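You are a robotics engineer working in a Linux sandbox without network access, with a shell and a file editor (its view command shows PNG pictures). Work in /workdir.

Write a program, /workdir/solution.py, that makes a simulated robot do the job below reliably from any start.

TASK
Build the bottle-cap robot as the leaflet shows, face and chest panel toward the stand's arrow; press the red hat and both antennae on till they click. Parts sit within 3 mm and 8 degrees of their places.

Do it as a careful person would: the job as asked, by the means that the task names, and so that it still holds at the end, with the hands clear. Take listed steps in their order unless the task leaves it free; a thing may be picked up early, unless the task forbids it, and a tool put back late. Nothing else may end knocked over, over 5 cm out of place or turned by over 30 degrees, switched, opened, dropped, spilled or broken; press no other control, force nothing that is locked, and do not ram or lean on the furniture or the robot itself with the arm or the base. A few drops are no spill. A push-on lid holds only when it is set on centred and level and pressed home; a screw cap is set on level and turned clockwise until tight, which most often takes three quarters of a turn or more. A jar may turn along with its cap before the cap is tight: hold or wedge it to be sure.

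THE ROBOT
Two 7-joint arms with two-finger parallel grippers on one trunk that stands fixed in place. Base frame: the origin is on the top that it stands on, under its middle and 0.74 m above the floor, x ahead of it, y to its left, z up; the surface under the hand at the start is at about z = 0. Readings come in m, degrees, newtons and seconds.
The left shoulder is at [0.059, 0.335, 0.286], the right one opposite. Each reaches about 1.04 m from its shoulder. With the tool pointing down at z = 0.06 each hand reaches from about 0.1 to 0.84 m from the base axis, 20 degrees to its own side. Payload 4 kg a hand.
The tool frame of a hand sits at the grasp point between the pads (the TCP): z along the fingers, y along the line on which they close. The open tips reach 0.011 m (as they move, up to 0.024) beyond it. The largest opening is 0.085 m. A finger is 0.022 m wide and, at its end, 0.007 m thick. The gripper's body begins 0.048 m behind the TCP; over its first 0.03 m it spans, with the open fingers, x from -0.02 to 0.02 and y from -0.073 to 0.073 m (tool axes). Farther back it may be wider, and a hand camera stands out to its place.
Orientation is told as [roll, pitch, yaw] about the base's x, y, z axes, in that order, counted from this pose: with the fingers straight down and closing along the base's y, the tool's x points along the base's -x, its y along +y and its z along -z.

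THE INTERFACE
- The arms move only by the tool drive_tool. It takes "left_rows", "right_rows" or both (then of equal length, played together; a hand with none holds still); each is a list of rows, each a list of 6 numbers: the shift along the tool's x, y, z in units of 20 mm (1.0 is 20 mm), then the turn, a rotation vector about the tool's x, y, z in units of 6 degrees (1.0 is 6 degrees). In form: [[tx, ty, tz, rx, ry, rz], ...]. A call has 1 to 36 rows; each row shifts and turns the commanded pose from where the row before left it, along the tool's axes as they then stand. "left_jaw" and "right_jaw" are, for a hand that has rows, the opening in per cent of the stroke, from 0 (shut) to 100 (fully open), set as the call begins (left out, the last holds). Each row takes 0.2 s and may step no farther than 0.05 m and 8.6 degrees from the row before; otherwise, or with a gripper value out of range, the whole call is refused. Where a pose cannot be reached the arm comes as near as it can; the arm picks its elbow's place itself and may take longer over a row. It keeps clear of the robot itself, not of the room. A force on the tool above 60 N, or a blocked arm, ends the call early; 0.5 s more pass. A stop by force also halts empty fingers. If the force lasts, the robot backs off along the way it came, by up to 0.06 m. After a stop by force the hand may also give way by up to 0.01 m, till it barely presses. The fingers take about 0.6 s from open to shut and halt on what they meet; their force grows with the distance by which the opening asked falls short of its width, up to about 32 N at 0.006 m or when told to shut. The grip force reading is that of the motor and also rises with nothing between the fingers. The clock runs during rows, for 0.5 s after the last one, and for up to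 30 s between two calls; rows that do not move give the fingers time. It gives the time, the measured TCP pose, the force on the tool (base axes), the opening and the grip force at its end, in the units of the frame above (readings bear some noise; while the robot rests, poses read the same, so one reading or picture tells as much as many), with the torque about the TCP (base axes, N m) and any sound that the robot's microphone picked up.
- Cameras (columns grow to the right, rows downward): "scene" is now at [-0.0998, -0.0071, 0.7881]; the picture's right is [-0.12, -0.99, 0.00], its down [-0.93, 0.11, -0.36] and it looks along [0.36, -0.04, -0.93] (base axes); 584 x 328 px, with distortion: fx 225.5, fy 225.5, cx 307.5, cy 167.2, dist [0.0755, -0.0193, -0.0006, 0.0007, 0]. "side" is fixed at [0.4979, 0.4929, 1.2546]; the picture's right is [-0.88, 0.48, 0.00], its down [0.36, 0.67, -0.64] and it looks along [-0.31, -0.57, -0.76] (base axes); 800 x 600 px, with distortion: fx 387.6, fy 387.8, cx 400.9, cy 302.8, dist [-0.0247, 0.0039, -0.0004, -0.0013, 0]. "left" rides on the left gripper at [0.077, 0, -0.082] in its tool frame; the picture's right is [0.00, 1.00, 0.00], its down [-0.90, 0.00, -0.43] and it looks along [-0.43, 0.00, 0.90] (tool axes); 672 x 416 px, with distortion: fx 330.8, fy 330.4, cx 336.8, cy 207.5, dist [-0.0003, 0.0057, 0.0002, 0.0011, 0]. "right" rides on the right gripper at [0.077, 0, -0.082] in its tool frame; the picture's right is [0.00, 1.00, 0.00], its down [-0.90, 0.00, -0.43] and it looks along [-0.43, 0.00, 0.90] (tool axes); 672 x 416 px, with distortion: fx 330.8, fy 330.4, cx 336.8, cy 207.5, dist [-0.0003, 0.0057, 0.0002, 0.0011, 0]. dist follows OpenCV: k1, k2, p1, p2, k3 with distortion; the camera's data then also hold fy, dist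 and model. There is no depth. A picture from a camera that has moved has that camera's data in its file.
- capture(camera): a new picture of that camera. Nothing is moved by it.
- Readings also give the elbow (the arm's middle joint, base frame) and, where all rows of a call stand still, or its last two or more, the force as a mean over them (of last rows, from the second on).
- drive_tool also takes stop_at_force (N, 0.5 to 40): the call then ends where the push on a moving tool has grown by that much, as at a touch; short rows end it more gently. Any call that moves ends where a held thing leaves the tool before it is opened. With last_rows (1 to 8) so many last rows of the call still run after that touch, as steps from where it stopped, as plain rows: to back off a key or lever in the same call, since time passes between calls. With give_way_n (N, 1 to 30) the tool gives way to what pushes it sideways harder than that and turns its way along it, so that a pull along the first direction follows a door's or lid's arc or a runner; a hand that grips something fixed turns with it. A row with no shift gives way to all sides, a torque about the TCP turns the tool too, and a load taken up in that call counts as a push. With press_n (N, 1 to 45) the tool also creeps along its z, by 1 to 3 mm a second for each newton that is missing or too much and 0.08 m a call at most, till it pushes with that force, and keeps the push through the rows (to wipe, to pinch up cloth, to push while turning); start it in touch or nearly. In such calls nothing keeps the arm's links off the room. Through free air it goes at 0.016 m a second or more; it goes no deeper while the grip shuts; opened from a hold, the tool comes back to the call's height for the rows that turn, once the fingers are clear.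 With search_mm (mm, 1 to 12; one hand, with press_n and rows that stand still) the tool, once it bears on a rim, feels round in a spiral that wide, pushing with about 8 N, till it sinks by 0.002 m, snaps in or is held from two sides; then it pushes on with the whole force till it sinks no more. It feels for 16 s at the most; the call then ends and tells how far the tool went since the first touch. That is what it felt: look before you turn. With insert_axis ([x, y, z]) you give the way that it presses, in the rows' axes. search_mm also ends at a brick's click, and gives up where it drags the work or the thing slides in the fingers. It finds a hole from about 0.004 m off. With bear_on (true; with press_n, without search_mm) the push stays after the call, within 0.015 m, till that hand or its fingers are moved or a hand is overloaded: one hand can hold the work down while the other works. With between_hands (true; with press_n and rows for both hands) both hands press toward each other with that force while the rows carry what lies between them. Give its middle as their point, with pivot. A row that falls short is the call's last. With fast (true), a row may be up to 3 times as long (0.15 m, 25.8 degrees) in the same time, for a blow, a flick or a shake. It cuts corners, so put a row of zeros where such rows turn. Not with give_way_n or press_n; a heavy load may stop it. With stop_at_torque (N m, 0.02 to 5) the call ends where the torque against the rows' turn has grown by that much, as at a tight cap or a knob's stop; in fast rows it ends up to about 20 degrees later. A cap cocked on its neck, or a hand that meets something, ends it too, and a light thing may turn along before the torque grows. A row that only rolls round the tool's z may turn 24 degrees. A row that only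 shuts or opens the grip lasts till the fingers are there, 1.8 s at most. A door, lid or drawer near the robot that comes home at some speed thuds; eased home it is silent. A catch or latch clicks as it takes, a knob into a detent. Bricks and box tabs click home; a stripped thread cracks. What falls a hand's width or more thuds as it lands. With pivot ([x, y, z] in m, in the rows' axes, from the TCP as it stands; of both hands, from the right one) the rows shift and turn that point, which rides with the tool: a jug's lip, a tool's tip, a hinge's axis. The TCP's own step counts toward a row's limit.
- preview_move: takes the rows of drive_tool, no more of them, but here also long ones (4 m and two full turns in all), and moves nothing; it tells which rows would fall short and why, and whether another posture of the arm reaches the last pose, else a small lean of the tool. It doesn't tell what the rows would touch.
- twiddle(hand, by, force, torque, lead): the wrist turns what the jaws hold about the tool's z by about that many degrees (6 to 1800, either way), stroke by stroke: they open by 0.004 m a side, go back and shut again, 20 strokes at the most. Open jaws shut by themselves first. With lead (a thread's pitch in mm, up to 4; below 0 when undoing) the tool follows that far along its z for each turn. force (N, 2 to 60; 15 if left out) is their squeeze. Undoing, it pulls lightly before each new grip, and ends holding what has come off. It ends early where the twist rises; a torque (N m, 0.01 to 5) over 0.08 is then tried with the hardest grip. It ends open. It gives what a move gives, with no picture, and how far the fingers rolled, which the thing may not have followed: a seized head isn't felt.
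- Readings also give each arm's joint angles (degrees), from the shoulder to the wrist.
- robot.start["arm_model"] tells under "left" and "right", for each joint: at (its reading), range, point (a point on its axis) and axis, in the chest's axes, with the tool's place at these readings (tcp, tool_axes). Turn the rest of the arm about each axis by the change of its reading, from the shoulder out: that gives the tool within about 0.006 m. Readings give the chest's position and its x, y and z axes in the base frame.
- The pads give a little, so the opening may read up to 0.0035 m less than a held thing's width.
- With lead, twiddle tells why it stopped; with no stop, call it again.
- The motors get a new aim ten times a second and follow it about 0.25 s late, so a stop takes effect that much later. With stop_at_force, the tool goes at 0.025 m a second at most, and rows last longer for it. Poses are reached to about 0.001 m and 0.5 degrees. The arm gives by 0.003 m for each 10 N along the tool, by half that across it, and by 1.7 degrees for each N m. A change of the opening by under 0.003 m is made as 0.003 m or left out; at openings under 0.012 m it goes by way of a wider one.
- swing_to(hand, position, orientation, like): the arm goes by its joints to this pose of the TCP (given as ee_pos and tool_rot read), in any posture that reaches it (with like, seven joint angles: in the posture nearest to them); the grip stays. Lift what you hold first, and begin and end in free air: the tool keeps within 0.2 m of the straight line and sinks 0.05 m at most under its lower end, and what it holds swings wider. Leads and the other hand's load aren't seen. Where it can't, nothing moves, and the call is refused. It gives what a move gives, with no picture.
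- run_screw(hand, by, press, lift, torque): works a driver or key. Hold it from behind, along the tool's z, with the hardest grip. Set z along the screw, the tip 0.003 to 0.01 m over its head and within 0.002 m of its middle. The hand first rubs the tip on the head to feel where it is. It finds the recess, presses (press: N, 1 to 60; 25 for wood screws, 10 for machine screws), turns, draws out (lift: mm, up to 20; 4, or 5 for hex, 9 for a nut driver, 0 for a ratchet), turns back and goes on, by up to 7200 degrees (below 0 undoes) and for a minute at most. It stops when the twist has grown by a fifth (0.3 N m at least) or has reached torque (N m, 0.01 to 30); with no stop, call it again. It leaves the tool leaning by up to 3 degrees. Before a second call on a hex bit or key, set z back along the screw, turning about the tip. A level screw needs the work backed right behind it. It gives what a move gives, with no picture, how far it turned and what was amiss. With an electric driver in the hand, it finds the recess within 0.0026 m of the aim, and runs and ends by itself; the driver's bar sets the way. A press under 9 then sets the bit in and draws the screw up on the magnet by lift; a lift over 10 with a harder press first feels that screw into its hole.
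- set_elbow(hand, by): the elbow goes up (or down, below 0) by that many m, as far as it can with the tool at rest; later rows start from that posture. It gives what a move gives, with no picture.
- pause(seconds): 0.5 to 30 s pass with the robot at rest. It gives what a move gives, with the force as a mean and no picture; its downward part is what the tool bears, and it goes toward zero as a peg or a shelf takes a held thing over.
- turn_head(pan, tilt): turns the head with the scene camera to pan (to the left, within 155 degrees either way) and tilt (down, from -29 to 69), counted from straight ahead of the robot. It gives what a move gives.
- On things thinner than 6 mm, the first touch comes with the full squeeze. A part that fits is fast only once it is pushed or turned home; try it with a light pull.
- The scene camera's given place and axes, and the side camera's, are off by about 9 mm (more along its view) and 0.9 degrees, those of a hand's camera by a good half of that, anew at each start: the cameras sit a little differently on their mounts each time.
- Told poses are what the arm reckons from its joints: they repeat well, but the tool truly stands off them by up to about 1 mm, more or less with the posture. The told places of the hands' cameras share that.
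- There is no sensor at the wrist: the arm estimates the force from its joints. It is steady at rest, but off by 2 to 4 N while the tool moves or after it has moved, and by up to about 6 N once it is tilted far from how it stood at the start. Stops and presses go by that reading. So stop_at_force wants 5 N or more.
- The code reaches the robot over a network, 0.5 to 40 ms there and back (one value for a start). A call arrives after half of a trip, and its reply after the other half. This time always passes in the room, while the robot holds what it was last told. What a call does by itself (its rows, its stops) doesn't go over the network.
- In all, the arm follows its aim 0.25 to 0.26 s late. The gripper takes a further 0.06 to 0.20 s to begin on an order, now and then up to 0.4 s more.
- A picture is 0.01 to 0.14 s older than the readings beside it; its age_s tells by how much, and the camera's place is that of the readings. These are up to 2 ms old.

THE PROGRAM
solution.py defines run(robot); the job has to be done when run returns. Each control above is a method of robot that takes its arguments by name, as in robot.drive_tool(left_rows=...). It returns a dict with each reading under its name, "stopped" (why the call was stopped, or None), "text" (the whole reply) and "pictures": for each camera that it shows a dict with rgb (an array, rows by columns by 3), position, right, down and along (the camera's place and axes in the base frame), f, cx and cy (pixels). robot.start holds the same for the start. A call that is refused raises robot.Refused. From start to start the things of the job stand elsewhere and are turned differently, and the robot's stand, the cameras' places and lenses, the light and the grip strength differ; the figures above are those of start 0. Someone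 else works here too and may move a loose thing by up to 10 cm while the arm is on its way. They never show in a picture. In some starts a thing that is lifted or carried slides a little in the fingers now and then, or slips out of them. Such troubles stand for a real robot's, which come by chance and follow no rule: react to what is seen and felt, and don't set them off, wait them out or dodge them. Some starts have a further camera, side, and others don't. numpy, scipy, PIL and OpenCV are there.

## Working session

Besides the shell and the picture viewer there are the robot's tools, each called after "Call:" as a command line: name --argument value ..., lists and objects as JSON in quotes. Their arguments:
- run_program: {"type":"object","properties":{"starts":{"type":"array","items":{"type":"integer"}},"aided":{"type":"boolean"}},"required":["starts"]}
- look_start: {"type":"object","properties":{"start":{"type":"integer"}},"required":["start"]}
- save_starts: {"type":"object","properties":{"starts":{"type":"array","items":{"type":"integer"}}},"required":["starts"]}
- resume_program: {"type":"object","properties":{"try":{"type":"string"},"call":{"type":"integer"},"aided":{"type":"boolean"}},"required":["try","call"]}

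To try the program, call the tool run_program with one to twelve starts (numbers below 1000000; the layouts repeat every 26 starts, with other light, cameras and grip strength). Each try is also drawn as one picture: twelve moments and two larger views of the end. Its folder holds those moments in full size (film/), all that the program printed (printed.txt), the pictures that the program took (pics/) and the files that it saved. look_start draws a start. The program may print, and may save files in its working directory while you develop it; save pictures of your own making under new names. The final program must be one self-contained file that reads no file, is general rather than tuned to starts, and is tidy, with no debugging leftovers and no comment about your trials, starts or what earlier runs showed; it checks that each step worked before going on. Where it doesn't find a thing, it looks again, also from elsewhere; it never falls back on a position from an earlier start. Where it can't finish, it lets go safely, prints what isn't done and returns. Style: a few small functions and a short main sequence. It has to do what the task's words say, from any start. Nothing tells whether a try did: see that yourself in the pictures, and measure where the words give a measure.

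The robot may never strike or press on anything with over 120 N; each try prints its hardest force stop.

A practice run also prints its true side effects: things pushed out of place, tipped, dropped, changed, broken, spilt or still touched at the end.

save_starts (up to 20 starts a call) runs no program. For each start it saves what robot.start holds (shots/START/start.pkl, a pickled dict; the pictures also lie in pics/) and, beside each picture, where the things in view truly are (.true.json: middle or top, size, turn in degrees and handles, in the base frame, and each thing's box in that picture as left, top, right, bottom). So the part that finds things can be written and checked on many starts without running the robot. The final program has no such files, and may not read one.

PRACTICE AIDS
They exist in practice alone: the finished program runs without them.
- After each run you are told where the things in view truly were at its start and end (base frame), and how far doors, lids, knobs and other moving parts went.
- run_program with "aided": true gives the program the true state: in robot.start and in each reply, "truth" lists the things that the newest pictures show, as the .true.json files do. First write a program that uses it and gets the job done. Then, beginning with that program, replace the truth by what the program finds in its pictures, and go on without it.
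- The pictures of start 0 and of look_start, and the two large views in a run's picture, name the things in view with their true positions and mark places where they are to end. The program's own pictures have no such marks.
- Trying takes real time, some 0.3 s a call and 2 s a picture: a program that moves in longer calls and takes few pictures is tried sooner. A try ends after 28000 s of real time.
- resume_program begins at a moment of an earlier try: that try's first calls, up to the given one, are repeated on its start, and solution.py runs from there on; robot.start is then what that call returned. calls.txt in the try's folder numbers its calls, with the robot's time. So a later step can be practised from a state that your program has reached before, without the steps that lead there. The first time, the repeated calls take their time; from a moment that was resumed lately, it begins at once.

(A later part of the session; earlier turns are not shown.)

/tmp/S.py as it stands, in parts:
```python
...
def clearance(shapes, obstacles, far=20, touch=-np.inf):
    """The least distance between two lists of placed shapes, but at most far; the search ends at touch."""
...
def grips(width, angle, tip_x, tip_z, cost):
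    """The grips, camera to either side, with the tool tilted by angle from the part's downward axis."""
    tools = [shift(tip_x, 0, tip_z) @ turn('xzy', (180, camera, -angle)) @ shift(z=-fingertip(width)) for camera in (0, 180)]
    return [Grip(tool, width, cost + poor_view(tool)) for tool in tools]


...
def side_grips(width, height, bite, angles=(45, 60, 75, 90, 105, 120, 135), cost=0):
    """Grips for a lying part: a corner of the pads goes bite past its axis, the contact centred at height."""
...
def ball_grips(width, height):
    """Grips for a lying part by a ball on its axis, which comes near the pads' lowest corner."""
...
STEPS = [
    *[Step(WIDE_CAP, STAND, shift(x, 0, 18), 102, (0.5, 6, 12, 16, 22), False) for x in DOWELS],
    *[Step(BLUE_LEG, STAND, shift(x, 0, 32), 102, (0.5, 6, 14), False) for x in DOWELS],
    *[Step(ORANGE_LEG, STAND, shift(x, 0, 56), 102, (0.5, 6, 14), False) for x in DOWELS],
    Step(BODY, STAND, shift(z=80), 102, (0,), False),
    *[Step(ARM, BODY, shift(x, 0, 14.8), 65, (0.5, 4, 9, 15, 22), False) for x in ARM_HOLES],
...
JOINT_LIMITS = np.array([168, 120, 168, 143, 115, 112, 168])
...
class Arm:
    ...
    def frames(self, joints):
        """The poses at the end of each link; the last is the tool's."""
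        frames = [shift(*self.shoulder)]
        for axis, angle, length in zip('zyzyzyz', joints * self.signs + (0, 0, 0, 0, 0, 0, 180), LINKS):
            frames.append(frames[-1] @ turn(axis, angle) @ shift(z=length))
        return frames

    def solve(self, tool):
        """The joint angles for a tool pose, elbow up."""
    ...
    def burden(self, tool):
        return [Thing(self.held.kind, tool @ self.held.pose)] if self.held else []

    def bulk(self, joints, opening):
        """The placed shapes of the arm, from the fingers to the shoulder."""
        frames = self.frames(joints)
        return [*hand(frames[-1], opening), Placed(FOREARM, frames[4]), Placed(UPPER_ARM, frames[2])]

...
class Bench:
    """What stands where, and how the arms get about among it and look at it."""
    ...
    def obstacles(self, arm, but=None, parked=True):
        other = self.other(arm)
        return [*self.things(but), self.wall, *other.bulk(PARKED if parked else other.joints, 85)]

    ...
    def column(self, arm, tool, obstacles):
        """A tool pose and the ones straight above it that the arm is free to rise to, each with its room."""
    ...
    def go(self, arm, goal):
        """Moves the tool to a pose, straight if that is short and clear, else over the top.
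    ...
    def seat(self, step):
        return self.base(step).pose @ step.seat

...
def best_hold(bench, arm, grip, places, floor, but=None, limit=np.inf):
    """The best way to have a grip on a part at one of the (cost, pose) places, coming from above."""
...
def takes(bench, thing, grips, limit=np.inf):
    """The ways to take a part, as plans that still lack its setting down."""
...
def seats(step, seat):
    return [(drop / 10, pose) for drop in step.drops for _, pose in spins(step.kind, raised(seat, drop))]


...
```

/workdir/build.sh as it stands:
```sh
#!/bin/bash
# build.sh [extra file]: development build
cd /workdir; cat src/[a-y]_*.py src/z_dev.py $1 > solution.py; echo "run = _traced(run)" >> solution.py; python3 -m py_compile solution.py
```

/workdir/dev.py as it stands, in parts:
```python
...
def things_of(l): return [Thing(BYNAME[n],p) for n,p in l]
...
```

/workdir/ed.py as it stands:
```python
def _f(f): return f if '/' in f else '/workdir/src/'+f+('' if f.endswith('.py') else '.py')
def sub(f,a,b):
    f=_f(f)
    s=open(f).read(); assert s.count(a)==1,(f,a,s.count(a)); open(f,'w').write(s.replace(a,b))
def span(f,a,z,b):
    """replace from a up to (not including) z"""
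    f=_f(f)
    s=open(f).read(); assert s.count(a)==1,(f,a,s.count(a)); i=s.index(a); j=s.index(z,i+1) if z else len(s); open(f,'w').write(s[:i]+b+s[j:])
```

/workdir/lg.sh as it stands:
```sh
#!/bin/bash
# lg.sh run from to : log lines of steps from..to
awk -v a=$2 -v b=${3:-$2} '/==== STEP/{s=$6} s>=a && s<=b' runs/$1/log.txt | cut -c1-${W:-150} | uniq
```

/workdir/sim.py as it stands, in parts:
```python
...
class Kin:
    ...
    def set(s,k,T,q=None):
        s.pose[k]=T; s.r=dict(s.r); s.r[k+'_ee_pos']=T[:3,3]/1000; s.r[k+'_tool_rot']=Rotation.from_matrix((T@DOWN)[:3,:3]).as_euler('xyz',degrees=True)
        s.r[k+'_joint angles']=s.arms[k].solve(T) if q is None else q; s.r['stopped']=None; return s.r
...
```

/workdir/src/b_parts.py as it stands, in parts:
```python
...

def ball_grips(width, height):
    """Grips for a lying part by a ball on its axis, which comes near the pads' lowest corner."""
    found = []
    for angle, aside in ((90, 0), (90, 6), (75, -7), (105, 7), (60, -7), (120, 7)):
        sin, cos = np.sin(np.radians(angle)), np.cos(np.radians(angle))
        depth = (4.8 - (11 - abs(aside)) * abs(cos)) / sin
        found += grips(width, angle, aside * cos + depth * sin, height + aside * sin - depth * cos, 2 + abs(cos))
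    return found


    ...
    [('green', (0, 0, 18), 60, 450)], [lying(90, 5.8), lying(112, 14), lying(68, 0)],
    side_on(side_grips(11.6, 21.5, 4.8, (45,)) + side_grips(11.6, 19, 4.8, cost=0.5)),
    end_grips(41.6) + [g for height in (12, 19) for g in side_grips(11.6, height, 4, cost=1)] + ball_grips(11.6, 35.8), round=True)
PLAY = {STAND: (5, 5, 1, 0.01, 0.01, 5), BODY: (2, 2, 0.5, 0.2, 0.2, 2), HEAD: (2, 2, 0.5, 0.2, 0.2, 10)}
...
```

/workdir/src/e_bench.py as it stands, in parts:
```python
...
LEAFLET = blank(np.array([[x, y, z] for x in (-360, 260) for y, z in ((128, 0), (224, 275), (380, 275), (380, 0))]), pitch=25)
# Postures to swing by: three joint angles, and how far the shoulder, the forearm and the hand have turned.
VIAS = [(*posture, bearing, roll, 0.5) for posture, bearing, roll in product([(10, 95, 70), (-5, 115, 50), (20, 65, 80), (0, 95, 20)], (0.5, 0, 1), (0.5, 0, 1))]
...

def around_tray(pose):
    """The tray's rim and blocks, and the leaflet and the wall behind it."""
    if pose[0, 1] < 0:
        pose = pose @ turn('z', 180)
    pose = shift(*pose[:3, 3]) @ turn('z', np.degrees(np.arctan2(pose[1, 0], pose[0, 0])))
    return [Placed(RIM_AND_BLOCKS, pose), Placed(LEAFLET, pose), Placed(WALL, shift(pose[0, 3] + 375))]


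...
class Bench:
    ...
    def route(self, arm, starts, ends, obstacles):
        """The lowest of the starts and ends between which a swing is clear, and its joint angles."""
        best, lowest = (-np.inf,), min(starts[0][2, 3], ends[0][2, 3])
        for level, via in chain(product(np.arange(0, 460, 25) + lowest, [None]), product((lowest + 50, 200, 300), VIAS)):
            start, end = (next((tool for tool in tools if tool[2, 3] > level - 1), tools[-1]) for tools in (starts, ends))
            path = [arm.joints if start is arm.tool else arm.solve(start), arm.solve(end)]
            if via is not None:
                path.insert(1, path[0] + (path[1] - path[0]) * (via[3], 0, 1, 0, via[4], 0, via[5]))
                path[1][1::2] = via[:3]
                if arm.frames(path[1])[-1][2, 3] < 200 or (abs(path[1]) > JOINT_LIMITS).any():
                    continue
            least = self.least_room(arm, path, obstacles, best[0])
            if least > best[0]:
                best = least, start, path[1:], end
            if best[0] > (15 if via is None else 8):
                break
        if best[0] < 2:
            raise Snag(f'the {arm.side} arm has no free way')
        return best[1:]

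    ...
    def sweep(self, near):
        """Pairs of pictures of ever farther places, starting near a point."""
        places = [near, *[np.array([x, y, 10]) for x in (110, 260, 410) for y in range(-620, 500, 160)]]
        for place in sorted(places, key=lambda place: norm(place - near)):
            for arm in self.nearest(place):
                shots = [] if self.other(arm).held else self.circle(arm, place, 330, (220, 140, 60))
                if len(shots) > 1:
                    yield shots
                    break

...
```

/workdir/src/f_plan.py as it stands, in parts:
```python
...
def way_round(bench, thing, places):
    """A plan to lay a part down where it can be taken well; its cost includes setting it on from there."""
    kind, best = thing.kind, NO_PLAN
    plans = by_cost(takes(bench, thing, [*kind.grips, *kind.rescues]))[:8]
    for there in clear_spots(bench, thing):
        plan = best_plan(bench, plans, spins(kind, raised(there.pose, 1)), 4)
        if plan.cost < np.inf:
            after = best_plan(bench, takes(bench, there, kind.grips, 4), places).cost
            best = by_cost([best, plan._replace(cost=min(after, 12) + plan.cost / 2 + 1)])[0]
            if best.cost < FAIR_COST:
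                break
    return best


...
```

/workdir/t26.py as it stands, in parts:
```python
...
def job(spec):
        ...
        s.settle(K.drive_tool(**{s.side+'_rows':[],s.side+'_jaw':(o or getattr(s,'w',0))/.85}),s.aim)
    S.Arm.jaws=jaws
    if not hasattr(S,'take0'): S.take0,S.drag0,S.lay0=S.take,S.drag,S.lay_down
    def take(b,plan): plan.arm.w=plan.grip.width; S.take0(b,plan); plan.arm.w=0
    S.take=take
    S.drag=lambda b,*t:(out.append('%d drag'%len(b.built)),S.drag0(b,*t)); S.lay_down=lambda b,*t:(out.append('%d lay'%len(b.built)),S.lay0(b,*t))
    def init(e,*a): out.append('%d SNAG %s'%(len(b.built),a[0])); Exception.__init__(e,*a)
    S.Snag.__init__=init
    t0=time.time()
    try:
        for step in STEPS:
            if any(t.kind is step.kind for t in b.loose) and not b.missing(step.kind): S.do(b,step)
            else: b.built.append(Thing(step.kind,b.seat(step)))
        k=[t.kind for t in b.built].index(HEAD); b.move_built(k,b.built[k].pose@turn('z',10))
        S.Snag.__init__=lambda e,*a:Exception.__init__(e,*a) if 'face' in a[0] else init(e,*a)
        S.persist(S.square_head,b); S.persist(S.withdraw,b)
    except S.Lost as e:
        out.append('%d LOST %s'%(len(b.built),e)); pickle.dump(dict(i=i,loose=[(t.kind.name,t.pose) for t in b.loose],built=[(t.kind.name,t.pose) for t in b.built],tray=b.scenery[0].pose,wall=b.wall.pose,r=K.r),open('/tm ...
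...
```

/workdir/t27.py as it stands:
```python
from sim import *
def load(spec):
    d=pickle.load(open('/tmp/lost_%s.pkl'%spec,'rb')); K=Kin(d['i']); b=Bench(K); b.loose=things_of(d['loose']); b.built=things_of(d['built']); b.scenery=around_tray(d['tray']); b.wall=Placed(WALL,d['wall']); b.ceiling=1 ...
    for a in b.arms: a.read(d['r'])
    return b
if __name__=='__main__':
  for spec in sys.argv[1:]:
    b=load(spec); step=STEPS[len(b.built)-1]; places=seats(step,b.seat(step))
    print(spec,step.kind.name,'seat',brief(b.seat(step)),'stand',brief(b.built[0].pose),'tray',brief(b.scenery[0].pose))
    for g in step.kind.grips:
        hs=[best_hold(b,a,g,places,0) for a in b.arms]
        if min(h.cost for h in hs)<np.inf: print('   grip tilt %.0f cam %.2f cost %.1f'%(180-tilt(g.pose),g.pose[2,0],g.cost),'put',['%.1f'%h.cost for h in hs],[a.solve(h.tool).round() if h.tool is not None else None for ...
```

```bash
cd /workdir && cat > t28.py <<'EOF'
from t27 import *
def bg(angle,aside,height=35.8):
    sin, cos = np.sin(np.radians(angle)), np.cos(np.radians(angle))
    depth = (4.8 - (11 - abs(aside)) * abs(cos)) / sin
    return grips(11.6, angle, aside * cos + depth * sin, height + aside * sin - depth * cos, 0)
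G={'ball45':bg(45,-7.5),'ball52':bg(52,-7.5),'ball60':bg(60,-7),'ball75':bg(75,-7),'s45/24':side_grips(11.6,24,4.8,(45,)),'s60/24':side_grips(11.6,24,4.8,(60,)),'s75/30':side_grips(11.6,30,4.8,(75,)),'s90/30':side_grips(11.6,30,4.8,(90,)),'ball90':bg(90,6),
 's37/21':side_grips(11.6,21,4.8,(37,)),'s30/21':side_grips(11.6,21,4.8,(30,))}
for spec in sys.argv[1:]:
    b=load(spec); step=STEPS[len(b.built)-1]; places=seats(step,b.seat(step)); print(spec)
    for k,gs in G.items():
        print('  ',k,[['%.1f'%best_hold(b,a,g,places,0).cost for a in b.arms] for g in gs])
EOF
python3 t28.py 7 9 10 13
```

```text
7
   ball45 [['0.3', '0.4'], ['1.2', '1.2']]
   ball52 [['1.9', '0.8'], ['2.9', '1.8']]
   ball60 [['1.9', '1.4'], ['2.9', '2.4']]
   ball75 [['inf', 'inf'], ['inf', '6.8']]
   s45/24 [['0.9', '2.7'], ['1.7', '3.5']]
   s60/24 [['inf', '3.3'], ['inf', '4.3']]
   s75/30 [['inf', 'inf'], ['inf', 'inf']]
   s90/30 [['inf', 'inf'], ['inf', 'inf']]
   ball90 [['inf', '1.7'], ['inf', '1.5']]
   s37/21 [['1.0', '2.0'], ['1.7', '2.6']]
   s30/21 [['0.8', '1.3'], ['1.3', '1.8']]
9
   ball45 [['0.3', '0.5'], ['1.2', '1.3']]
   ball52 [['0.8', '2.0'], ['1.8', '2.9']]
   ball60 [['1.8', '2.1'], ['2.6', '3.1']]
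   ball75 [['inf', 'inf'], ['6.8', 'inf']]
   s45/24 [['2.6', '2.8'], ['3.5', '3.6']]
   s60/24 [['inf', 'inf'], ['inf', 'inf']]
   s75/30 [['inf', 'inf'], ['inf', 'inf']]
   s90/30 [['inf', 'inf'], ['inf', 'inf']]
   ball90 [['inf', '0.9'], ['1.5', '1.6']]
   s37/21 [['2.2', '2.0'], ['2.9', '2.7']]
   s30/21 [['2.0', '0.8'], ['2.6', '1.3']]
10
   ball45 [['0.5', '0.8'], ['1.3', '1.6']]
   ball52 [['0.9', '2.0'], ['1.7', '3.0']]
   ball60 [['2.0', '2.1'], ['2.6', '3.1']]
   ball75 [['inf', 'inf'], ['6.9', 'inf']]
   s45/24 [['inf', 'inf'], ['inf', 'inf']]
   s60/24 [['inf', 'inf'], ['inf', 'inf']]
   s75/30 [['inf', 'inf'], ['inf', 'inf']]
   s90/30 [['inf', 'inf'], ['inf', 'inf']]
   ball90 [['inf', '0.8'], ['1.5', '1.6']]
   s37/21 [['2.6', 'inf'], ['3.2', 'inf']]
   s30/21 [['2.4', '1.7'], ['2.9', '2.2']]
13
   ball45 [['1.6', '0.9'], ['2.5', '1.7']]
   ball52 [['1.9', '3.3'], ['2.8', '4.3']]
   ball60 [['1.9', 'inf'], ['2.9', 'inf']]
   ball75 [['inf', 'inf'], ['inf', 'inf']]
   s45/24 [['inf', 'inf'], ['inf', 'inf']]
   s60/24 [['inf', 'inf'], ['inf', 'inf']]
   s75/30 [['inf', 'inf'], ['inf', 'inf']]
   s90/30 [['inf', 'inf'], ['inf', 'inf']]
   ball90 [['inf', '1.6'], ['1.9', '1.5']]
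   s37/21 [['2.7', 'inf'], ['3.3', 'inf']]
   s30/21 [['1.3', '2.0'], ['1.9', '2.5']]
```

```bash
cd /workdir && python3 - <<'EOF'
from ed import *
span('b_parts',"def ball_grips(","POKES =","""def ball_grips(width, height, angles):
    \"\"\"Grips for a lying part by a ball on its axis, which comes near the pads' lowest corner.\"\"\"
    found = []
    for angle in angles:
        sin, cos = np.sin(np.radians(angle)), np.cos(np.radians(angle))
        aside = -7.3 * np.sign(90 - angle) if angle != 90 else 6
        depth = (4.8 - (11 - abs(aside)) * abs(cos)) / sin
        found += grips(width, angle, aside * cos + depth * sin, height + aside * sin - depth * cos, 2.5)
    return found


""")
sub('b_parts',"side_grips(11.6, 19, 4.8, cost=0.5)),","side_grips(11.6, 19, 4.8, cost=0.5) + ball_grips(11.6, 35.8, (45, 60))),")
sub('b_parts',"ball_grips(11.6, 35.8)","ball_grips(11.6, 35.8, (75, 90, 105, 120))")
f='/workdir/t26.py'
sub(f,"    t0=time.time()\n","""    t0=time.time(); go=Bench.go
    def go2(s,arm,goal):
        try: go(s,arm,goal)
        except S.Snag:
            pickle.dump(dict(i=i,loose=[(t.kind.name,t.pose) for t in b.loose],built=[(t.kind.name,t.pose) for t in b.built],tray=b.scenery[0].pose,wall=b.wall.pose,r=K.r,side=arm.side,goal=goal,held=arm.held and [(arm.held.kind.name,arm.held.pose)]),open('/tmp/lost_go%s.pkl'%spec,'wb')); raise
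    Bench.go=go2
""")
EOF
export OMP_NUM_THREADS=1 OPENBLAS_NUM_THREADS=1; time python3 t26.py 7 9 10 13 11
cat > t29.py <<'EOF'
from t27 import *
b=load('go'+sys.argv[1]); d=pickle.load(open('/tmp/lost_go%s.pkl'%sys.argv[1],'rb')); arm=[a for a in b.arms if a.side==d['side']][0]
if d['held']: arm.held=things_of(d['held'])[0]
obs=b.obstacles(arm,parked=False)
for T in (arm.tool,d['goal']):
    print(arm.side,arm.solve(T),T[:3,3],arm.opening,[round(float(x),1) for x,_ in b.column(arm,T,obs)])
    for i,s in enumerate(arm.bulk(arm.solve(T),arm.opening)[:-1]+arm.burden(T)):
        for ob in obs:
            dd=clearance([s],[ob],16)
            if dd<14: print('   ',i,getattr(getattr(ob,'kind',None),'name',obs.index(ob)-len(obs)),round(dd,1))
EOF
python3 t29.py 11
```

```text
7 t=763 cpu=87 9 lay; 13 lay; 14 lay x6; 14 LOST the antenna does not come to lie well
9 t=678 cpu=11 
10 t=600 cpu=10 
13 t=702 cpu=32 9 lay
11 t=321 cpu=30 9 SNAG the right arm has no free way x8; 9 LOST the right arm has no free way
right [  77.65   17.77   -0.     94.09   -0.     68.14 -136.65] [149.85  80.43 259.88] 42.0 [16.0, 16.0, 16.0, 16.0, 16.0, 16.0, 16.0, 16.0, 16.0, 16.0, 16.0, 16.0, 16.0, 16.0]
right [ 161.41   47.49   -0.    130.38   14.47   52.31 -160.02] [  -7.56 -242.68   58.07] 42.0 [16.0, 16.0, 16.0, 16.0, 16.0, 16.0, 16.0, 16.0, 16.0, 16.0, 16.0, 16.0, 16.0, 16.0, 16.0, 16.0, 16.0, 16.0, 16.0, 16.0, 16.0]
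real	1m28.198s
user	2m38.176s
sys	0m0.283s
```

```bash
cd /workdir && python3 - <<'EOF'
from ed import *
span('e_bench',"# Postures to swing by","\n\n\ndef around_tray","""# Ways round: three joint angles of a drawn-in arm, how far the forearm has turned, and over which part of its turn the shoulder keeps to them.
VIAS = [(*posture, roll, *part) for part, posture, roll in product([(0.5, 0.5), (0, 0), (1, 1), (0, 1)],
                                                                   [(10, 95, 70), (-5, 115, 50), (20, 65, 80), (0, 95, 20), (-10, 130, 60)], (0.5, 0, 1))]
VIAS += list(np.random.default_rng(0).uniform((-30, 50, 15, 0, -0.2, 0.5), (45, 135, 100, 1, 0.5, 1.2), (60, 6)))""")
span('e_bench',"            if via is not None:","            least = self","""            if via is not None:
                lift, bend, pitch, roll, *parts = via
                path[1:1] = [(path[0] + (path[1] - path[0]) * (part, 0, 1, 0, roll, 0, 0.5)) * (1, 0, 1, 0, 1, 0, 1) + (0, lift, 0, bend, 0, pitch, 0)
                             for part in sorted(set(parts))]
                if any(arm.frames(joints)[-1][2, 3] < 200 or abs(joints[0]) > JOINT_LIMITS[0] for joints in path[1:-1]):
                    continue
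""")
sub('f_plan',"takes(bench, there, kind.grips, 4)","takes(bench, there, kind.grips, 8)")
sub('e_bench',"for x in (110, 260, 410) for y","for x in (-20, 110, 260, 410) for y")
EOF
export OMP_NUM_THREADS=1 OPENBLAS_NUM_THREADS=1; time python3 t26.py 7 11
```

```text
7 t=821 cpu=80 9 lay; 13 lay; 14 lay
11 t=771 cpu=78 13 lay; 14 lay
real	1m20.520s
user	2m28.114s
sys	0m0.172s
```

```bash
cd /workdir && ./build.sh
```

```text
(no output)
```

Call:
run_program --starts '[9,10,11,13,14,15,16,7]'

```text
start 9: the program ran to its end; ended at 958 s after 685 calls; force stops 0; side effects: none; picture: runs/015_start9/film.png
truly, at the start (base frame, m): robot stand middle [0.285, -0.173, 0.051], turned 23.0 degrees; wide bottle cap middle [0.29, -0.007, 0.011], turned -98.0 degrees; blue leg piece middle [0.192, 0.001, 0.016], turned -98.0 degrees; orange leg piece middle [0.22, 0.209, 0.016], turned -98.0 degrees; robot arm middle [0.238, -0.355, 0.035], turned -93.0 degrees; wide bottle cap middle [0.3, 0.072, 0.011], turned -98.0 degrees; blue leg piece middle [0.211, 0.14, 0.016], turned -98.0 degrees; orange leg piece middle [0.201, 0.07, 0.016], turned -98.0 degrees; robot body middle [0.338, -0.413, 0.067], turned -93.0 degrees; bottle cap middle [0.312, 0.161, 0.01], turned -98.0 degrees; robot head middle [0.33, -0.56, 0.024], turned -93.0 degrees; antenna middle [0.241, -0.565, 0.01], turned 126.0 degrees; antenna middle [0.049, -0.452, 0.006], turned 3.0 degrees; teal painting t-shirt middle [0.513, -0.08, 0.037], its own corners (two of the hem, then the upper outer ends) [[0.433, -0.079, 0.002], [0.507, -0.068, 0.001], [0.562, -0.173, 0.001], [0.459, 0.003, 0.001]], the middle of its top edge [0.597, -0.093, 0.005], 19% lying open; robot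 leaflet middle [0.54, -0.424, 0.133], turned -90.0 degrees; beige parts tray middle [0.286, -0.473, 0.014], turned -93.0 degrees
truly, at the end (base frame, m): robot stand middle [0.288, -0.173, 0.051], turned 24.0 degrees; wide bottle cap middle [0.308, -0.165, 0.025], turned -109.0 degrees; blue leg piece middle [0.268, -0.182, 0.044], turned 117.0 degrees; robot arm middle [0.241, -0.193, 0.126], turned -11.0 degrees; wide bottle cap middle [0.268, -0.182, 0.025], turned 37.0 degrees; blue leg piece middle [0.309, -0.165, 0.044], turned -156.0 degrees; orange leg piece middle [0.268, -0.182, 0.068], turned -154.0 degrees; robot arm middle [0.337, -0.153, 0.126], turned 54.0 degrees; robot body middle [0.289, -0.173, 0.143], turned 23.0 degrees; bottle cap middle [0.289, -0.174, 0.151], turned -160.0 degrees; robot head middle [0.289, -0.174, 0.177], turned 20.0 degrees; antenna middle [0.268, -0.182, 0.209], turned 115.0 degrees; antenna middle [0.309, -0.167, 0.209], turned 98.0 degrees; toothpaste cap middle [0.289, -0.173, 0.206], turned -79.0 degrees

start 10: the program ran to its end; ended at 1002 s after 661 calls; force stops 0; side effects: none; picture: runs/015_start10/film.png
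truly, at the start (base frame, m): robot stand middle [0.256, -0.214, 0.051], turned 20.0 degrees; wide bottle cap middle [0.327, -0.009, 0.011], turned -89.0 degrees; blue leg piece middle [0.23, -0.016, 0.016], turned -89.0 degrees; orange leg piece middle [0.225, 0.194, 0.016], turned -89.0 degrees; robot arm middle [0.242, -0.369, 0.035], turned -93.0 degrees; wide bottle cap middle [0.326, 0.071, 0.011], turned -89.0 degrees; blue leg piece middle [0.226, 0.124, 0.016], turned -89.0 degrees; orange leg piece middle [0.228, 0.054, 0.016], turned -89.0 degrees; robot body middle [0.343, -0.427, 0.067], turned -93.0 degrees; bottle cap middle [0.323, 0.161, 0.01], turned -89.0 degrees; robot head middle [0.336, -0.574, 0.024], turned -93.0 degrees; toothpaste cap middle [0.272, -0.511, 0.013], turned 176.0 degrees; robot leaflet middle [0.55, -0.515, 0.133], turned -88.0 degrees; teal painting t-shirt middle [0.513, -0.08, 0.037], its own corners (two of the hem, then the upper outer ends) [[0.433, -0.079, 0.002], [0.507, -0.068, 0.001], [0.562, -0.173, 0.001], [0.459, 0.003, 0.001]], the middle of its top edge [0.597, -0.093, 0.005], 19% lying open; grey parts tray middle [0.277, 0.09, 0.007], turned -89.0 degrees; beige parts tray middle [0.292, -0.486, 0.014], turned -93.0 degrees
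truly, at the end (base frame, m): robot stand middle [0.256, -0.213, 0.051], turned 19.0 degrees; wide bottle cap middle [0.277, -0.205, 0.025], turned 140.0 degrees; blue leg piece middle [0.234, -0.22, 0.044], turned -129.0 degrees; robot arm middle [0.207, -0.231, 0.126], turned -52.0 degrees; wide bottle cap middle [0.235, -0.219, 0.025], turned 92.0 degrees; blue leg piece middle [0.277, -0.205, 0.044], turned -54.0 degrees; orange leg piece middle [0.235, -0.22, 0.068], turned -112.0 degrees; robot arm middle [0.307, -0.195, 0.126], turned 4.0 degrees; robot body middle [0.257, -0.213, 0.143], turned 19.0 degrees; bottle cap middle [0.256, -0.212, 0.151], turned -68.0 degrees; robot head middle [0.256, -0.213, 0.177], turned 19.0 degrees; antenna middle [0.235, -0.22, 0.209], turned 114.0 degrees; antenna middle [0.277, -0.205, 0.209], turned 8.0 degrees; toothpaste cap middle [0.257, -0.213, 0.206], turned -170.0 degrees

start 11: the program ran to its end; ended at 848 s after 512 calls; force stops 0; side effects: none; picture: runs/015_start11/film.png
truly, at the start (base frame, m): robot stand middle [0.233, 0.01, 0.051], turned -59.0 degrees; wide bottle cap middle [0.325, 0.189, 0.011], turned -80.0 degrees; blue leg piece middle [0.229, 0.168, 0.016], turned -80.0 degrees; orange leg piece middle [0.193, 0.375, 0.016], turned -80.0 degrees; robot arm middle [0.229, -0.15, 0.035], turned -90.0 degrees; wide bottle cap middle [0.311, 0.268, 0.011], turned -80.0 degrees; blue leg piece middle [0.205, 0.306, 0.016], turned -80.0 degrees; orange leg piece middle [0.217, 0.237, 0.016], turned -80.0 degrees; robot arm middle [0.07, -0.196, 0.01], turned -84.0 degrees; robot body middle [0.332, -0.203, 0.067], turned -90.0 degrees; bottle cap middle [0.296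, 0.357, 0.01], turned -80.0 degrees; robot head middle [0.332, -0.35, 0.024], turned -90.0 degrees; antenna middle [0.145, -0.212, 0.006], turned -13.0 degrees; antenna middle [0.271, -0.274, 0.01], turned 58.0 degrees; toothpaste cap middle [0.188, -0.364, 0.013], turned 83.0 degrees; robot leaflet middle [0.535, -0.267, 0.133], turned -97.0 degrees
truly, at the end (base frame, m): robot stand middle [0.233, 0.009, 0.051], turned -59.0 degrees; wide bottle cap middle [0.221, 0.028, 0.025], turned -144.0 degrees; blue leg piece middle [0.222, 0.027, 0.044], turned 116.0 degrees; robot arm middle [0.206, 0.053, 0.126], turned -46.0 degrees; wide bottle cap middle [0.244, -0.01, 0.025], turned -117.0 degrees; robot arm middle [0.261, -0.038, 0.126], turned -119.0 degrees; robot body middle [0.233, 0.008, 0.143], turned -59.0 degrees; bottle cap middle [0.261, 0.014, 0.033], turned -65.0 degrees; robot head middle [0.332, -0.349, 0.024], turned -90.0 degrees; antenna middle [0.145, -0.212, 0.006], turned -13.0 degrees; antenna middle [0.271, -0.274, 0.01], turned 58.0 degrees; toothpaste cap middle [0.188, -0.363, 0.013], turned 83.0 degrees
Not finished: the neck cap lies where the fingers cannot get at it. Parts not set on: neck cap, head, hat, antenna, antenna.

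start 13: the program ran to its end; ended at 1365 s after 870 calls; force stops 0; side effects: none; picture: runs/015_start13/film.png
truly, at the start (base frame, m): robot stand middle [0.213, 0.046, 0.051], turned -19.0 degrees; wide bottle cap middle [0.333, 0.196, 0.011], turned -90.0 degrees; blue leg piece middle [0.235, 0.192, 0.016], turned -90.0 degrees; orange leg piece middle [0.237, 0.402, 0.016], turned -90.0 degrees; robot arm middle [0.229, -0.15, 0.035], turned -90.0 degrees; wide bottle cap middle [0.334, 0.276, 0.011], turned -90.0 degrees; blue leg piece middle [0.236, 0.332, 0.016], turned -90.0 degrees; orange leg piece middle [0.236, 0.262, 0.016], turned -90.0 degrees; robot arm middle [0.16, -0.27, 0.017], turned -38.0 degrees; robot body middle [0.332, -0.203, 0.067], turned -90.0 degrees; bottle cap middle [0.334, 0.366, 0.01], turned -90.0 degrees; robot head middle [0.332, -0.35, 0.024], turned -90.0 degrees; antenna middle [0.223, -0.351, 0.01], turned 54.0 degrees; antenna middle [0.277, -0.247, 0.01], turned -167.0 degrees; toothpaste cap middle [0.092, -0.257, 0.009], turned 18.0 degrees; robot leaflet middle [0.539, -0.215, 0.133], turned -94.0 degrees
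truly, at the end (base frame, m): robot stand middle [0.213, 0.047, 0.051], turned -19.0 degrees; wide bottle cap middle [0.193, 0.054, 0.025], turned -48.0 degrees; blue leg piece middle [0.192, 0.055, 0.044], turned -48.0 degrees; orange leg piece middle [0.234, 0.039, 0.068], turned -166.0 degrees; robot arm middle [0.163, 0.065, 0.126], turned 135.0 degrees; orange leg piece middle [0.192, 0.055, 0.068], turned 72.0 degrees; robot arm middle [0.262, 0.029, 0.126], turned -38.0 degrees; robot body middle [0.213, 0.047, 0.143], turned -20.0 degrees; robot head middle [0.212, 0.046, 0.177], turned -15.0 degrees; antenna middle [0.233, 0.041, 0.209], turned -4.0 degrees; antenna middle [0.191, 0.052, 0.209], turned -31.0 degrees; toothpaste cap middle [0.213, 0.047, 0.206], turned -60.0 degrees

start 14: the program ran to its end; ended at 1363 s after 810 calls; force stops 0; side effects: none; picture: runs/015_start14/film.png
truly, at the start (base frame, m): robot stand middle [0.283, 0.025, 0.051], turned 23.0 degrees; wide bottle cap middle [0.306, 0.166, 0.011], turned -98.0 degrees; blue leg piece middle [0.208, 0.175, 0.016], turned -98.0 degrees; orange leg piece middle [0.238, 0.383, 0.016], turned -98.0 degrees; robot arm middle [0.229, -0.15, 0.035], turned -90.0 degrees; wide bottle cap middle [0.317, 0.246, 0.011], turned -98.0 degrees; blue leg piece middle [0.228, 0.314, 0.016], turned -98.0 degrees; orange leg piece middle [0.218, 0.245, 0.016], turned -98.0 degrees; robot arm middle [0.161, -0.382, 0.018], turned -115.0 degrees; robot body middle [0.332, -0.203, 0.067], turned -90.0 degrees; bottle cap middle [0.33, 0.335, 0.01], turned -98.0 degrees; robot head middle [0.332, -0.35, 0.024], turned -90.0 degrees; antenna middle [0.162, -0.216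, 0.006], turned 155.0 degrees; antenna middle [0.07, -0.248, 0.006], turned 173.0 degrees; toothpaste cap middle [0.254, -0.278, 0.013], turned -56.0 degrees; robot leaflet middle [0.55, -0.264, 0.133], turned -97.0 degrees
truly, at the end (base frame, m): robot stand middle [0.281, 0.025, 0.051], turned 23.0 degrees; wide bottle cap middle [0.262, 0.017, 0.025], turned -129.0 degrees; blue leg piece middle [0.261, 0.016, 0.044], turned 39.0 degrees; robot arm middle [0.234, 0.004, 0.126], turned -3.0 degrees; robot arm middle [0.332, 0.044, 0.126], turned -7.0 degrees; robot body middle [0.282, 0.025, 0.143], turned 23.0 degrees; robot head middle [0.282, 0.024, 0.177], turned 24.0 degrees; antenna middle [0.302, 0.033, 0.209], turned 80.0 degrees; antenna middle [0.262, 0.015, 0.209], turned -131.0 degrees; toothpaste cap middle [0.282, 0.025, 0.206], turned 139.0 degrees

start 15: the program ran to its end; ended at 1236 s after 762 calls; force stops 0; side effects: none; picture: runs/015_start15/film.png
truly, at the start (base frame, m): robot stand middle [0.229, 0.003, 0.051], turned 137.0 degrees; wide bottle cap middle [0.326, 0.194, 0.011], turned -85.0 degrees; blue leg piece middle [0.229, 0.181, 0.016], turned -85.0 degrees; orange leg piece middle [0.212, 0.391, 0.016], turned -85.0 degrees; robot arm middle [0.231, -0.149, 0.035], turned -91.0 degrees; wide bottle cap middle [0.32, 0.274, 0.011], turned -85.0 degrees; blue leg piece middle [0.218, 0.321, 0.016], turned -85.0 degrees; orange leg piece middle [0.224, 0.251, 0.016], turned -85.0 degrees; robot arm middle [0.214, -0.23, 0.014], turned -125.0 degrees; robot body middle [0.333, -0.203, 0.067], turned -91.0 degrees; bottle cap middle [0.313, 0.364, 0.01], turned -85.0 degrees; robot head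 middle [0.33, -0.35, 0.024], turned -91.0 degrees; antenna middle [0.268, -0.313, 0.01], turned 16.0 degrees; antenna middle [0.16, -0.302, 0.011], turned 175.0 degrees; toothpaste cap middle [0.256, -0.254, 0.013], turned -104.0 degrees; robot leaflet middle [0.544, -0.225, 0.133], turned -84.0 degrees
truly, at the end (base frame, m): robot stand middle [0.228, 0.001, 0.051], turned 137.0 degrees; wide bottle cap middle [0.244, -0.014, 0.025], turned 169.0 degrees; robot arm middle [0.267, -0.033, 0.126], turned -38.0 degrees; wide bottle cap middle [0.212, 0.015, 0.025], turned -41.0 degrees; blue leg piece middle [0.212, 0.016, 0.044], turned 128.0 degrees; robot arm middle [0.188, 0.036, 0.126], turned -91.0 degrees; robot body middle [0.227, 0.001, 0.143], turned 138.0 degrees; robot head middle [0.228, 0.001, 0.177], turned 138.0 degrees; antenna middle [0.245, -0.014, 0.209], turned -53.0 degrees; antenna middle [0.212, 0.016, 0.209], turned 7.0 degrees; toothpaste cap middle [0.227, 0.001, 0.206], turned 49.0 degrees

start 16: the program ran to its end; ended at 1312 s after 761 calls; force stops 0; side effects: none; picture: runs/015_start16/film.png
truly, at the start (base frame, m): robot stand middle [0.26, 0.037, 0.051], turned -148.0 degrees; wide bottle cap middle [0.333, 0.199, 0.011], turned -87.0 degrees; blue leg piece middle [0.236, 0.188, 0.016], turned -87.0 degrees; orange leg piece middle [0.223, 0.398, 0.016], turned -87.0 degrees; robot arm middle [0.244, -0.156, 0.035], turned -93.0 degrees; wide bottle cap middle [0.329, 0.279, 0.011], turned -87.0 degrees; blue leg piece middle [0.228, 0.328, 0.016], turned -87.0 degrees; orange leg piece middle [0.232, 0.258, 0.016], turned -87.0 degrees; robot arm middle [0.12, -0.238, 0.01], turned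 -162.0 degrees; robot body middle [0.344, -0.215, 0.067], turned -93.0 degrees; bottle cap middle [0.323, 0.369, 0.01], turned -87.0 degrees; robot head middle [0.336, -0.362, 0.024], turned -93.0 degrees; antenna middle [0.28, -0.254, 0.01], turned -63.0 degrees; antenna middle [0.224, -0.244, 0.01], turned 44.0 degrees; toothpaste cap middle [0.272, -0.405, 0.013], turned -179.0 degrees; robot leaflet middle [0.563, -0.301, 0.133], turned -92.0 degrees
truly, at the end (base frame, m): robot stand middle [0.263, 0.037, 0.051], turned -149.0 degrees; wide bottle cap middle [0.282, 0.048, 0.025], turned -160.0 degrees; robot arm middle [0.309, 0.066, 0.126], turned 84.0 degrees; wide bottle cap middle [0.245, 0.026, 0.025], turned 121.0 degrees; blue leg piece middle [0.244, 0.026, 0.044], turned -145.0 degrees; robot arm middle [0.219, 0.01, 0.126], turned 139.0 degrees; robot body middle [0.264, 0.038, 0.143], turned -148.0 degrees; robot head middle [0.264, 0.038, 0.177], turned -148.0 degrees; antenna middle [0.283, 0.049, 0.209], turned 35.0 degrees; antenna middle [0.245, 0.026, 0.209], turned -70.0 degrees; toothpaste cap middle [0.264, 0.038, 0.206], turned 69.0 degrees

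start 7: the program ran to its end; ended at 1115 s after 690 calls; force stops 0; side effects: none; picture: runs/015_start7/film.png
truly, at the start (base frame, m): robot stand middle [0.298, 0.049, 0.051], turned 146.0 degrees; wide bottle cap middle [0.339, 0.191, 0.011], turned -92.0 degrees; blue leg piece middle [0.241, 0.189, 0.016], turned -92.0 degrees; orange leg piece middle [0.247, 0.398, 0.016], turned -92.0 degrees; robot arm middle [0.239, -0.169, 0.035], turned -93.0 degrees; wide bottle cap middle [0.341, 0.271, 0.011], turned -92.0 degrees; blue leg piece middle [0.245, 0.328, 0.016], turned -92.0 degrees; orange leg piece middle [0.243, 0.259, 0.016], turned -92.0 degrees; robot arm middle [0.265, -0.415, 0.014], turned 89.0 degrees; robot body middle [0.339, -0.228, 0.067], turned -93.0 degrees; bottle cap middle [0.344, 0.361, 0.01], turned -92.0 degrees; robot head middle [0.331, -0.374, 0.024], turned -93.0 degrees; antenna middle [0.274, -0.329, 0.01], turned -93.0 degrees; antenna middle [0.204, -0.349, 0.01], turned -33.0 degrees; toothpaste cap middle [0.263, -0.272, 0.013], turned 44.0 degrees; robot leaflet middle [0.531, -0.225, 0.133], turned -89.0 degrees
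truly, at the end (base frame, m): robot stand middle [0.298, 0.047, 0.051], turned 146.0 degrees; wide bottle cap middle [0.317, 0.035, 0.025], turned -156.0 degrees; robot arm middle [0.342, 0.018, 0.126], turned -19.0 degrees; wide bottle cap middle [0.28, 0.059, 0.025], turned -155.0 degrees; blue leg piece middle [0.281, 0.06, 0.044], turned -79.0 degrees; robot arm middle [0.253, 0.076, 0.126], turned -104.0 degrees; robot body middle [0.297, 0.047, 0.143], turned 147.0 degrees; robot head middle [0.298, 0.047, 0.177], turned 150.0 degrees; antenna middle [0.317, 0.036, 0.209], turned -45.0 degrees; antenna middle [0.279, 0.058, 0.209], turned 176.0 degrees; toothpaste cap middle [0.297, 0.047, 0.206], turned -47.0 degrees
```

```bash
cd /workdir; for r in 9 10 11 13 14 15 16 7; do echo "== $r"; grep -E 'SNAG|DRAG|LAY|EXC|END|thud|place False' runs/015_start$r/log.txt | cut -c1-130 | uniq; done
```

```text
== 9
[75 155s #21] SNAG the wide cap is not where it was
[389 555s #91] LAY DOWN
[621 859s #137] SNAG the fingers did not close on the antenna
[632 883s #140] SNAG the antenna is not where it was
[683 958s #151] END cpu 78 pictures 151
== 10
[544 822s #123] LAY DOWN
[605 912s #134] LAY DOWN
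[661 1002s #145] END cpu 101 pictures 145
== 11
[433 680s #98]     drive_tool ['heard: thud'] None
[439 684s #100] in place False [98, 99] [0.  0.  0.1] [ 0.1 -0.  -0.2] 0.12/54 0.14/58
[442 687s #101] in place False [98, 99, 100] [ 0.1  0.1 -0.2] [ 0.2  0.  -0.2] 0.11/55 0.14/58 0.11/59
[445 693s #102] in place False [98, 99, 100, 101] [ 0.4  0.  -0.3] [0.2 0.  0.2] 0.11/54 0.15/55 0.12/58 0.07/57
[448 704s #103] in place False [98, 99, 100, 101, 102] [ 0.3  0.  -0.6] [ 0.1 -0.  -0.1] 0.11/54 0.15/55 0.12/58 0.08/58 0.09/58
[508 830s #118] DRAG neck cap [261.2  13.8  33.1] yaw -154.0 tilt 91.5 inf ()
[512 848s #118] END cpu 62 pictures 118
== 13
[391 585s #88] LAY DOWN
[497 776s #110] SNAG the head slipped out of the fingers
[498 776s #110] SNAG the right arm was held up
[696 1060s #146]     drive_tool ['heard: thud'] None
[702 1065s #148] in place False [146, 147] [-2.9 -0.5  0.4] [ 0.  -0.2 -0.1] 0.20/52 0.05/52
[706 1075s #149] in place False [146, 147, 148] [-2.2 -0.1  0.3] [-0.2 -0.1  0.1] 0.14/52 0.06/50 0.03/45
[709 1081s #150] in place False [146, 147, 148, 149] [ 0.4  0.  -0.3] [ 0.1  0.1 -0.1] 0.05/40 0.05/44 0.04/36 0.18/36
[712 1092s #151] in place False [146, 147, 148, 149, 150] [2.  0.1 2. ] [-0.3  0.1  0. ] 0.09/53 0.04/48 0.04/46 0.15/43 0.21/47
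[806 1260s #167] LAY DOWN
[869 1364s #178] END cpu 167 pictures 178
== 14
[381 556s #88] LAY DOWN
[643 952s #138] DRAG antenna [ 161.5 -216.3    5.8] yaw -115.5 tilt 89.8 10.869143903132068 (array([-10.27, -14.98,   0.  ]),)
[661 1005s #141] SNAG the antenna is not where it was
[673 1038s #144] DRAG antenna [ 161.2 -217.3    5.8] yaw -113.3 tilt 89.9 10.999005501677644 (array([-10.92, -14.76,   0.  ]),)
[692 1105s #147] SNAG the antenna is not where it was
[705 1134s #150] SNAG there is no room to take the antenna that way
[717 1166s #153] DRAG antenna [ 160.8 -217.9    5.4] yaw -109.5 tilt 89.8 9.956173510088306 (array([-12.1 , -14.49,   0.  ]),)
[736 1235s #156] SNAG the antenna is not where it was
[751 1264s #159] LAY DOWN
[810 1363s #170] END cpu 167 pictures 170
== 15
[370 606s #88] SNAG there is no room to take the arm that way
[384 623s #91] LAY DOWN
[627 980s #139] LAY DOWN
[661 1034s #145] SNAG the right arm has no free way
[662 1044s #145] LAY DOWN
[667 1056s #145] SNAG the antenna slipped out of the fingers
[694 1126s #151] LAY DOWN
[762 1236s #164] END cpu 111 pictures 164
== 16
[501 795s #115] SNAG the hat is not where it was
[602 946s #134] DRAG antenna [ 223.2 -244.1    9.1] yaw -46.6 tilt 90.1 10.164631705916907 (array([-15.27,  -4.99,   0.  ]),)
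[624 1015s #137] SNAG the antenna is not where it was
[635 1041s #140] DRAG antenna [ 216.8 -246.6    9.1] yaw -45.2 tilt 89.7 8.285923779408721 (array([-12.42,   0.42,   0.  ]),)
[658 1114s #143] SNAG the antenna is not where it was
[676 1160s #146] LAY DOWN
[745 1274s #157] SNAG the head does not face the way of the arrow
[760 1312s #160] END cpu 142 pictures 160
== 7
[381 579s #88] LAY DOWN
[565 884s #126] LAY DOWN
[631 1012s #137] LAY DOWN
[689 1116s #148] END cpu 122 pictures 148
```

```bash
cd /workdir && ./lg.sh 015_start11 10 | head -50
```

```text
[401 633s #92] ==== STEP 10 neck cap
[401 633s #92] TAKE neck cap left cost 2.8 [293.5 357.4  11.5] yaw -4.0 tilt 0.2 tilt 15/15 w 30.0 open 44.0
[413 653s #95] review [92, 93, 94] neck cap missing [] tray [ 283.1 -262.6    2.9] yaw -89.9
       neck cap [295.5 357.6  10.6] yaw 3.0 tilt 0.1 sup 0.71/267
[415 656s #95]   push short 0.8 [0.5 0.1 0.7] z 33.4 load 1.3 open 44.1
[417 659s #95] taken, opening 29.7
[427 672s #98] locate [95, 96, 97] ['stand', 'body']
       stand [234.3   7.7  -2.6] yaw -58.9 tilt 0.1 0.85/80 0.91/56 0.83/76
       body [235.2   7.2  80.8] yaw -58.3 tilt 0.4 0.45/294 0.53/237 0.53/137
[427 672s #98] held moved [-5.6  0.   4.9] [ 0.   0.8 -0. ] 0.74/77 0.75/77 0.69/74
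[430 676s #98]   push short 0.6 [ 0.3 -0.1 -0.5] z 235.5 load 0.1 open 29.0
[431 677s #98]     drive_tool [] stopped in row 3 (left hand): the force on the tool changed by as much as was asked; the commanded pose now lies on t
[431 677s #98]   push short 51.0 [ 0.5 -0.6 51. ] z 235.0 load 0.9 open 29.0
[432 678s #98]     drive_tool [] stopped in row 3 (left hand): the force on the tool changed by as much as was asked; the commanded pose now lies on t
[432 678s #98]   push short 50.7 [ 0.2 -0.2 50.7] z 234.7 load 0.1 open 29.0
[433 680s #98]     drive_tool ['heard: thud'] None
[439 684s #100] locate [98, 99] ['stand', 'body']
       stand [234.3   7.9  -2.9] yaw -58.8 tilt 0.1 0.73/77 0.89/78
       body [234.8   7.1  80.7] yaw -58.6 tilt 0.4 0.53/218 0.48/284
[439 684s #100] in place False [98, 99] [0.  0.  0.1] [ 0.1 -0.  -0.2] 0.12/54 0.14/58
[442 687s #101] locate [98, 99, 100] ['stand', 'body']
       stand [233.8   8.4  -3. ] yaw -58.9 tilt 0.1 0.74/77 0.88/78 0.80/97
       body [234.7   6.8  80.9] yaw -58.5 tilt 0.5 0.54/218 0.47/285 0.60/247
[442 687s #101] in place False [98, 99, 100] [ 0.1  0.1 -0.2] [ 0.2  0.  -0.2] 0.11/55 0.14/58 0.11/59
[445 693s #102] locate [98, 99, 100, 101] ['stand', 'body']
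       stand [233.6   8.5  -3.5] yaw -58.8 tilt 0.1 0.72/79 0.89/76 0.72/110 0.82/125
       body [233.9   7.3  79.2] yaw -58.6 tilt 0.6 0.50/217 0.45/283 0.56/245 0.57/352
[445 693s #102] in place False [98, 99, 100, 101] [ 0.4  0.  -0.3] [0.2 0.  0.2] 0.11/54 0.15/55 0.12/58 0.07/57
[448 704s #103] locate [98, 99, 100, 101, 102] ['stand', 'body']
       stand [233.6   8.6  -3.4] yaw -58.9 tilt 0.1 0.73/79 0.89/78 0.73/109 0.81/125 0.82/93
       body [234.1   7.9  78.5] yaw -58.5 tilt 0.2 0.49/216 0.45/281 0.54/244 0.57/351 0.59/283
[448 704s #103] in place False [98, 99, 100, 101, 102] [ 0.3  0.  -0.6] [ 0.1 -0.  -0.1] 0.11/54 0.15/55 0.12/58 0.08/58 0.09/58
[457 720s #106] review [103, 104, 105] None missing ['neck cap'] tray [ 284.4 -265.     0.1] yaw -90.2
[469 744s #109] review [106, 107, 108] None missing ['neck cap'] tray [ 285.  -264.3   -1.1] yaw -89.9
[481 770s #112] review [109, 110, 111] None missing ['neck cap'] tray [ 284.1 -265.9    0.8] yaw -90.4
[492 793s #115] review [112, 113, 114] None missing [] tray [ 285.3 -264.9    0.1] yaw -89.7
[508 830s #118] review [115, 116, 117] neck cap missing [] tray [ 285.1 -264.7    0.5] yaw -90.1
       neck cap [261.2  13.8  33.1] yaw -154.0 tilt 91.5 sup 0.78/134
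[508 830s #118] DRAG neck cap [261.2  13.8  33.1] yaw -154.0 tilt 91.5 inf ()
[512 848s #118] END cpu 62 pictures 118
```

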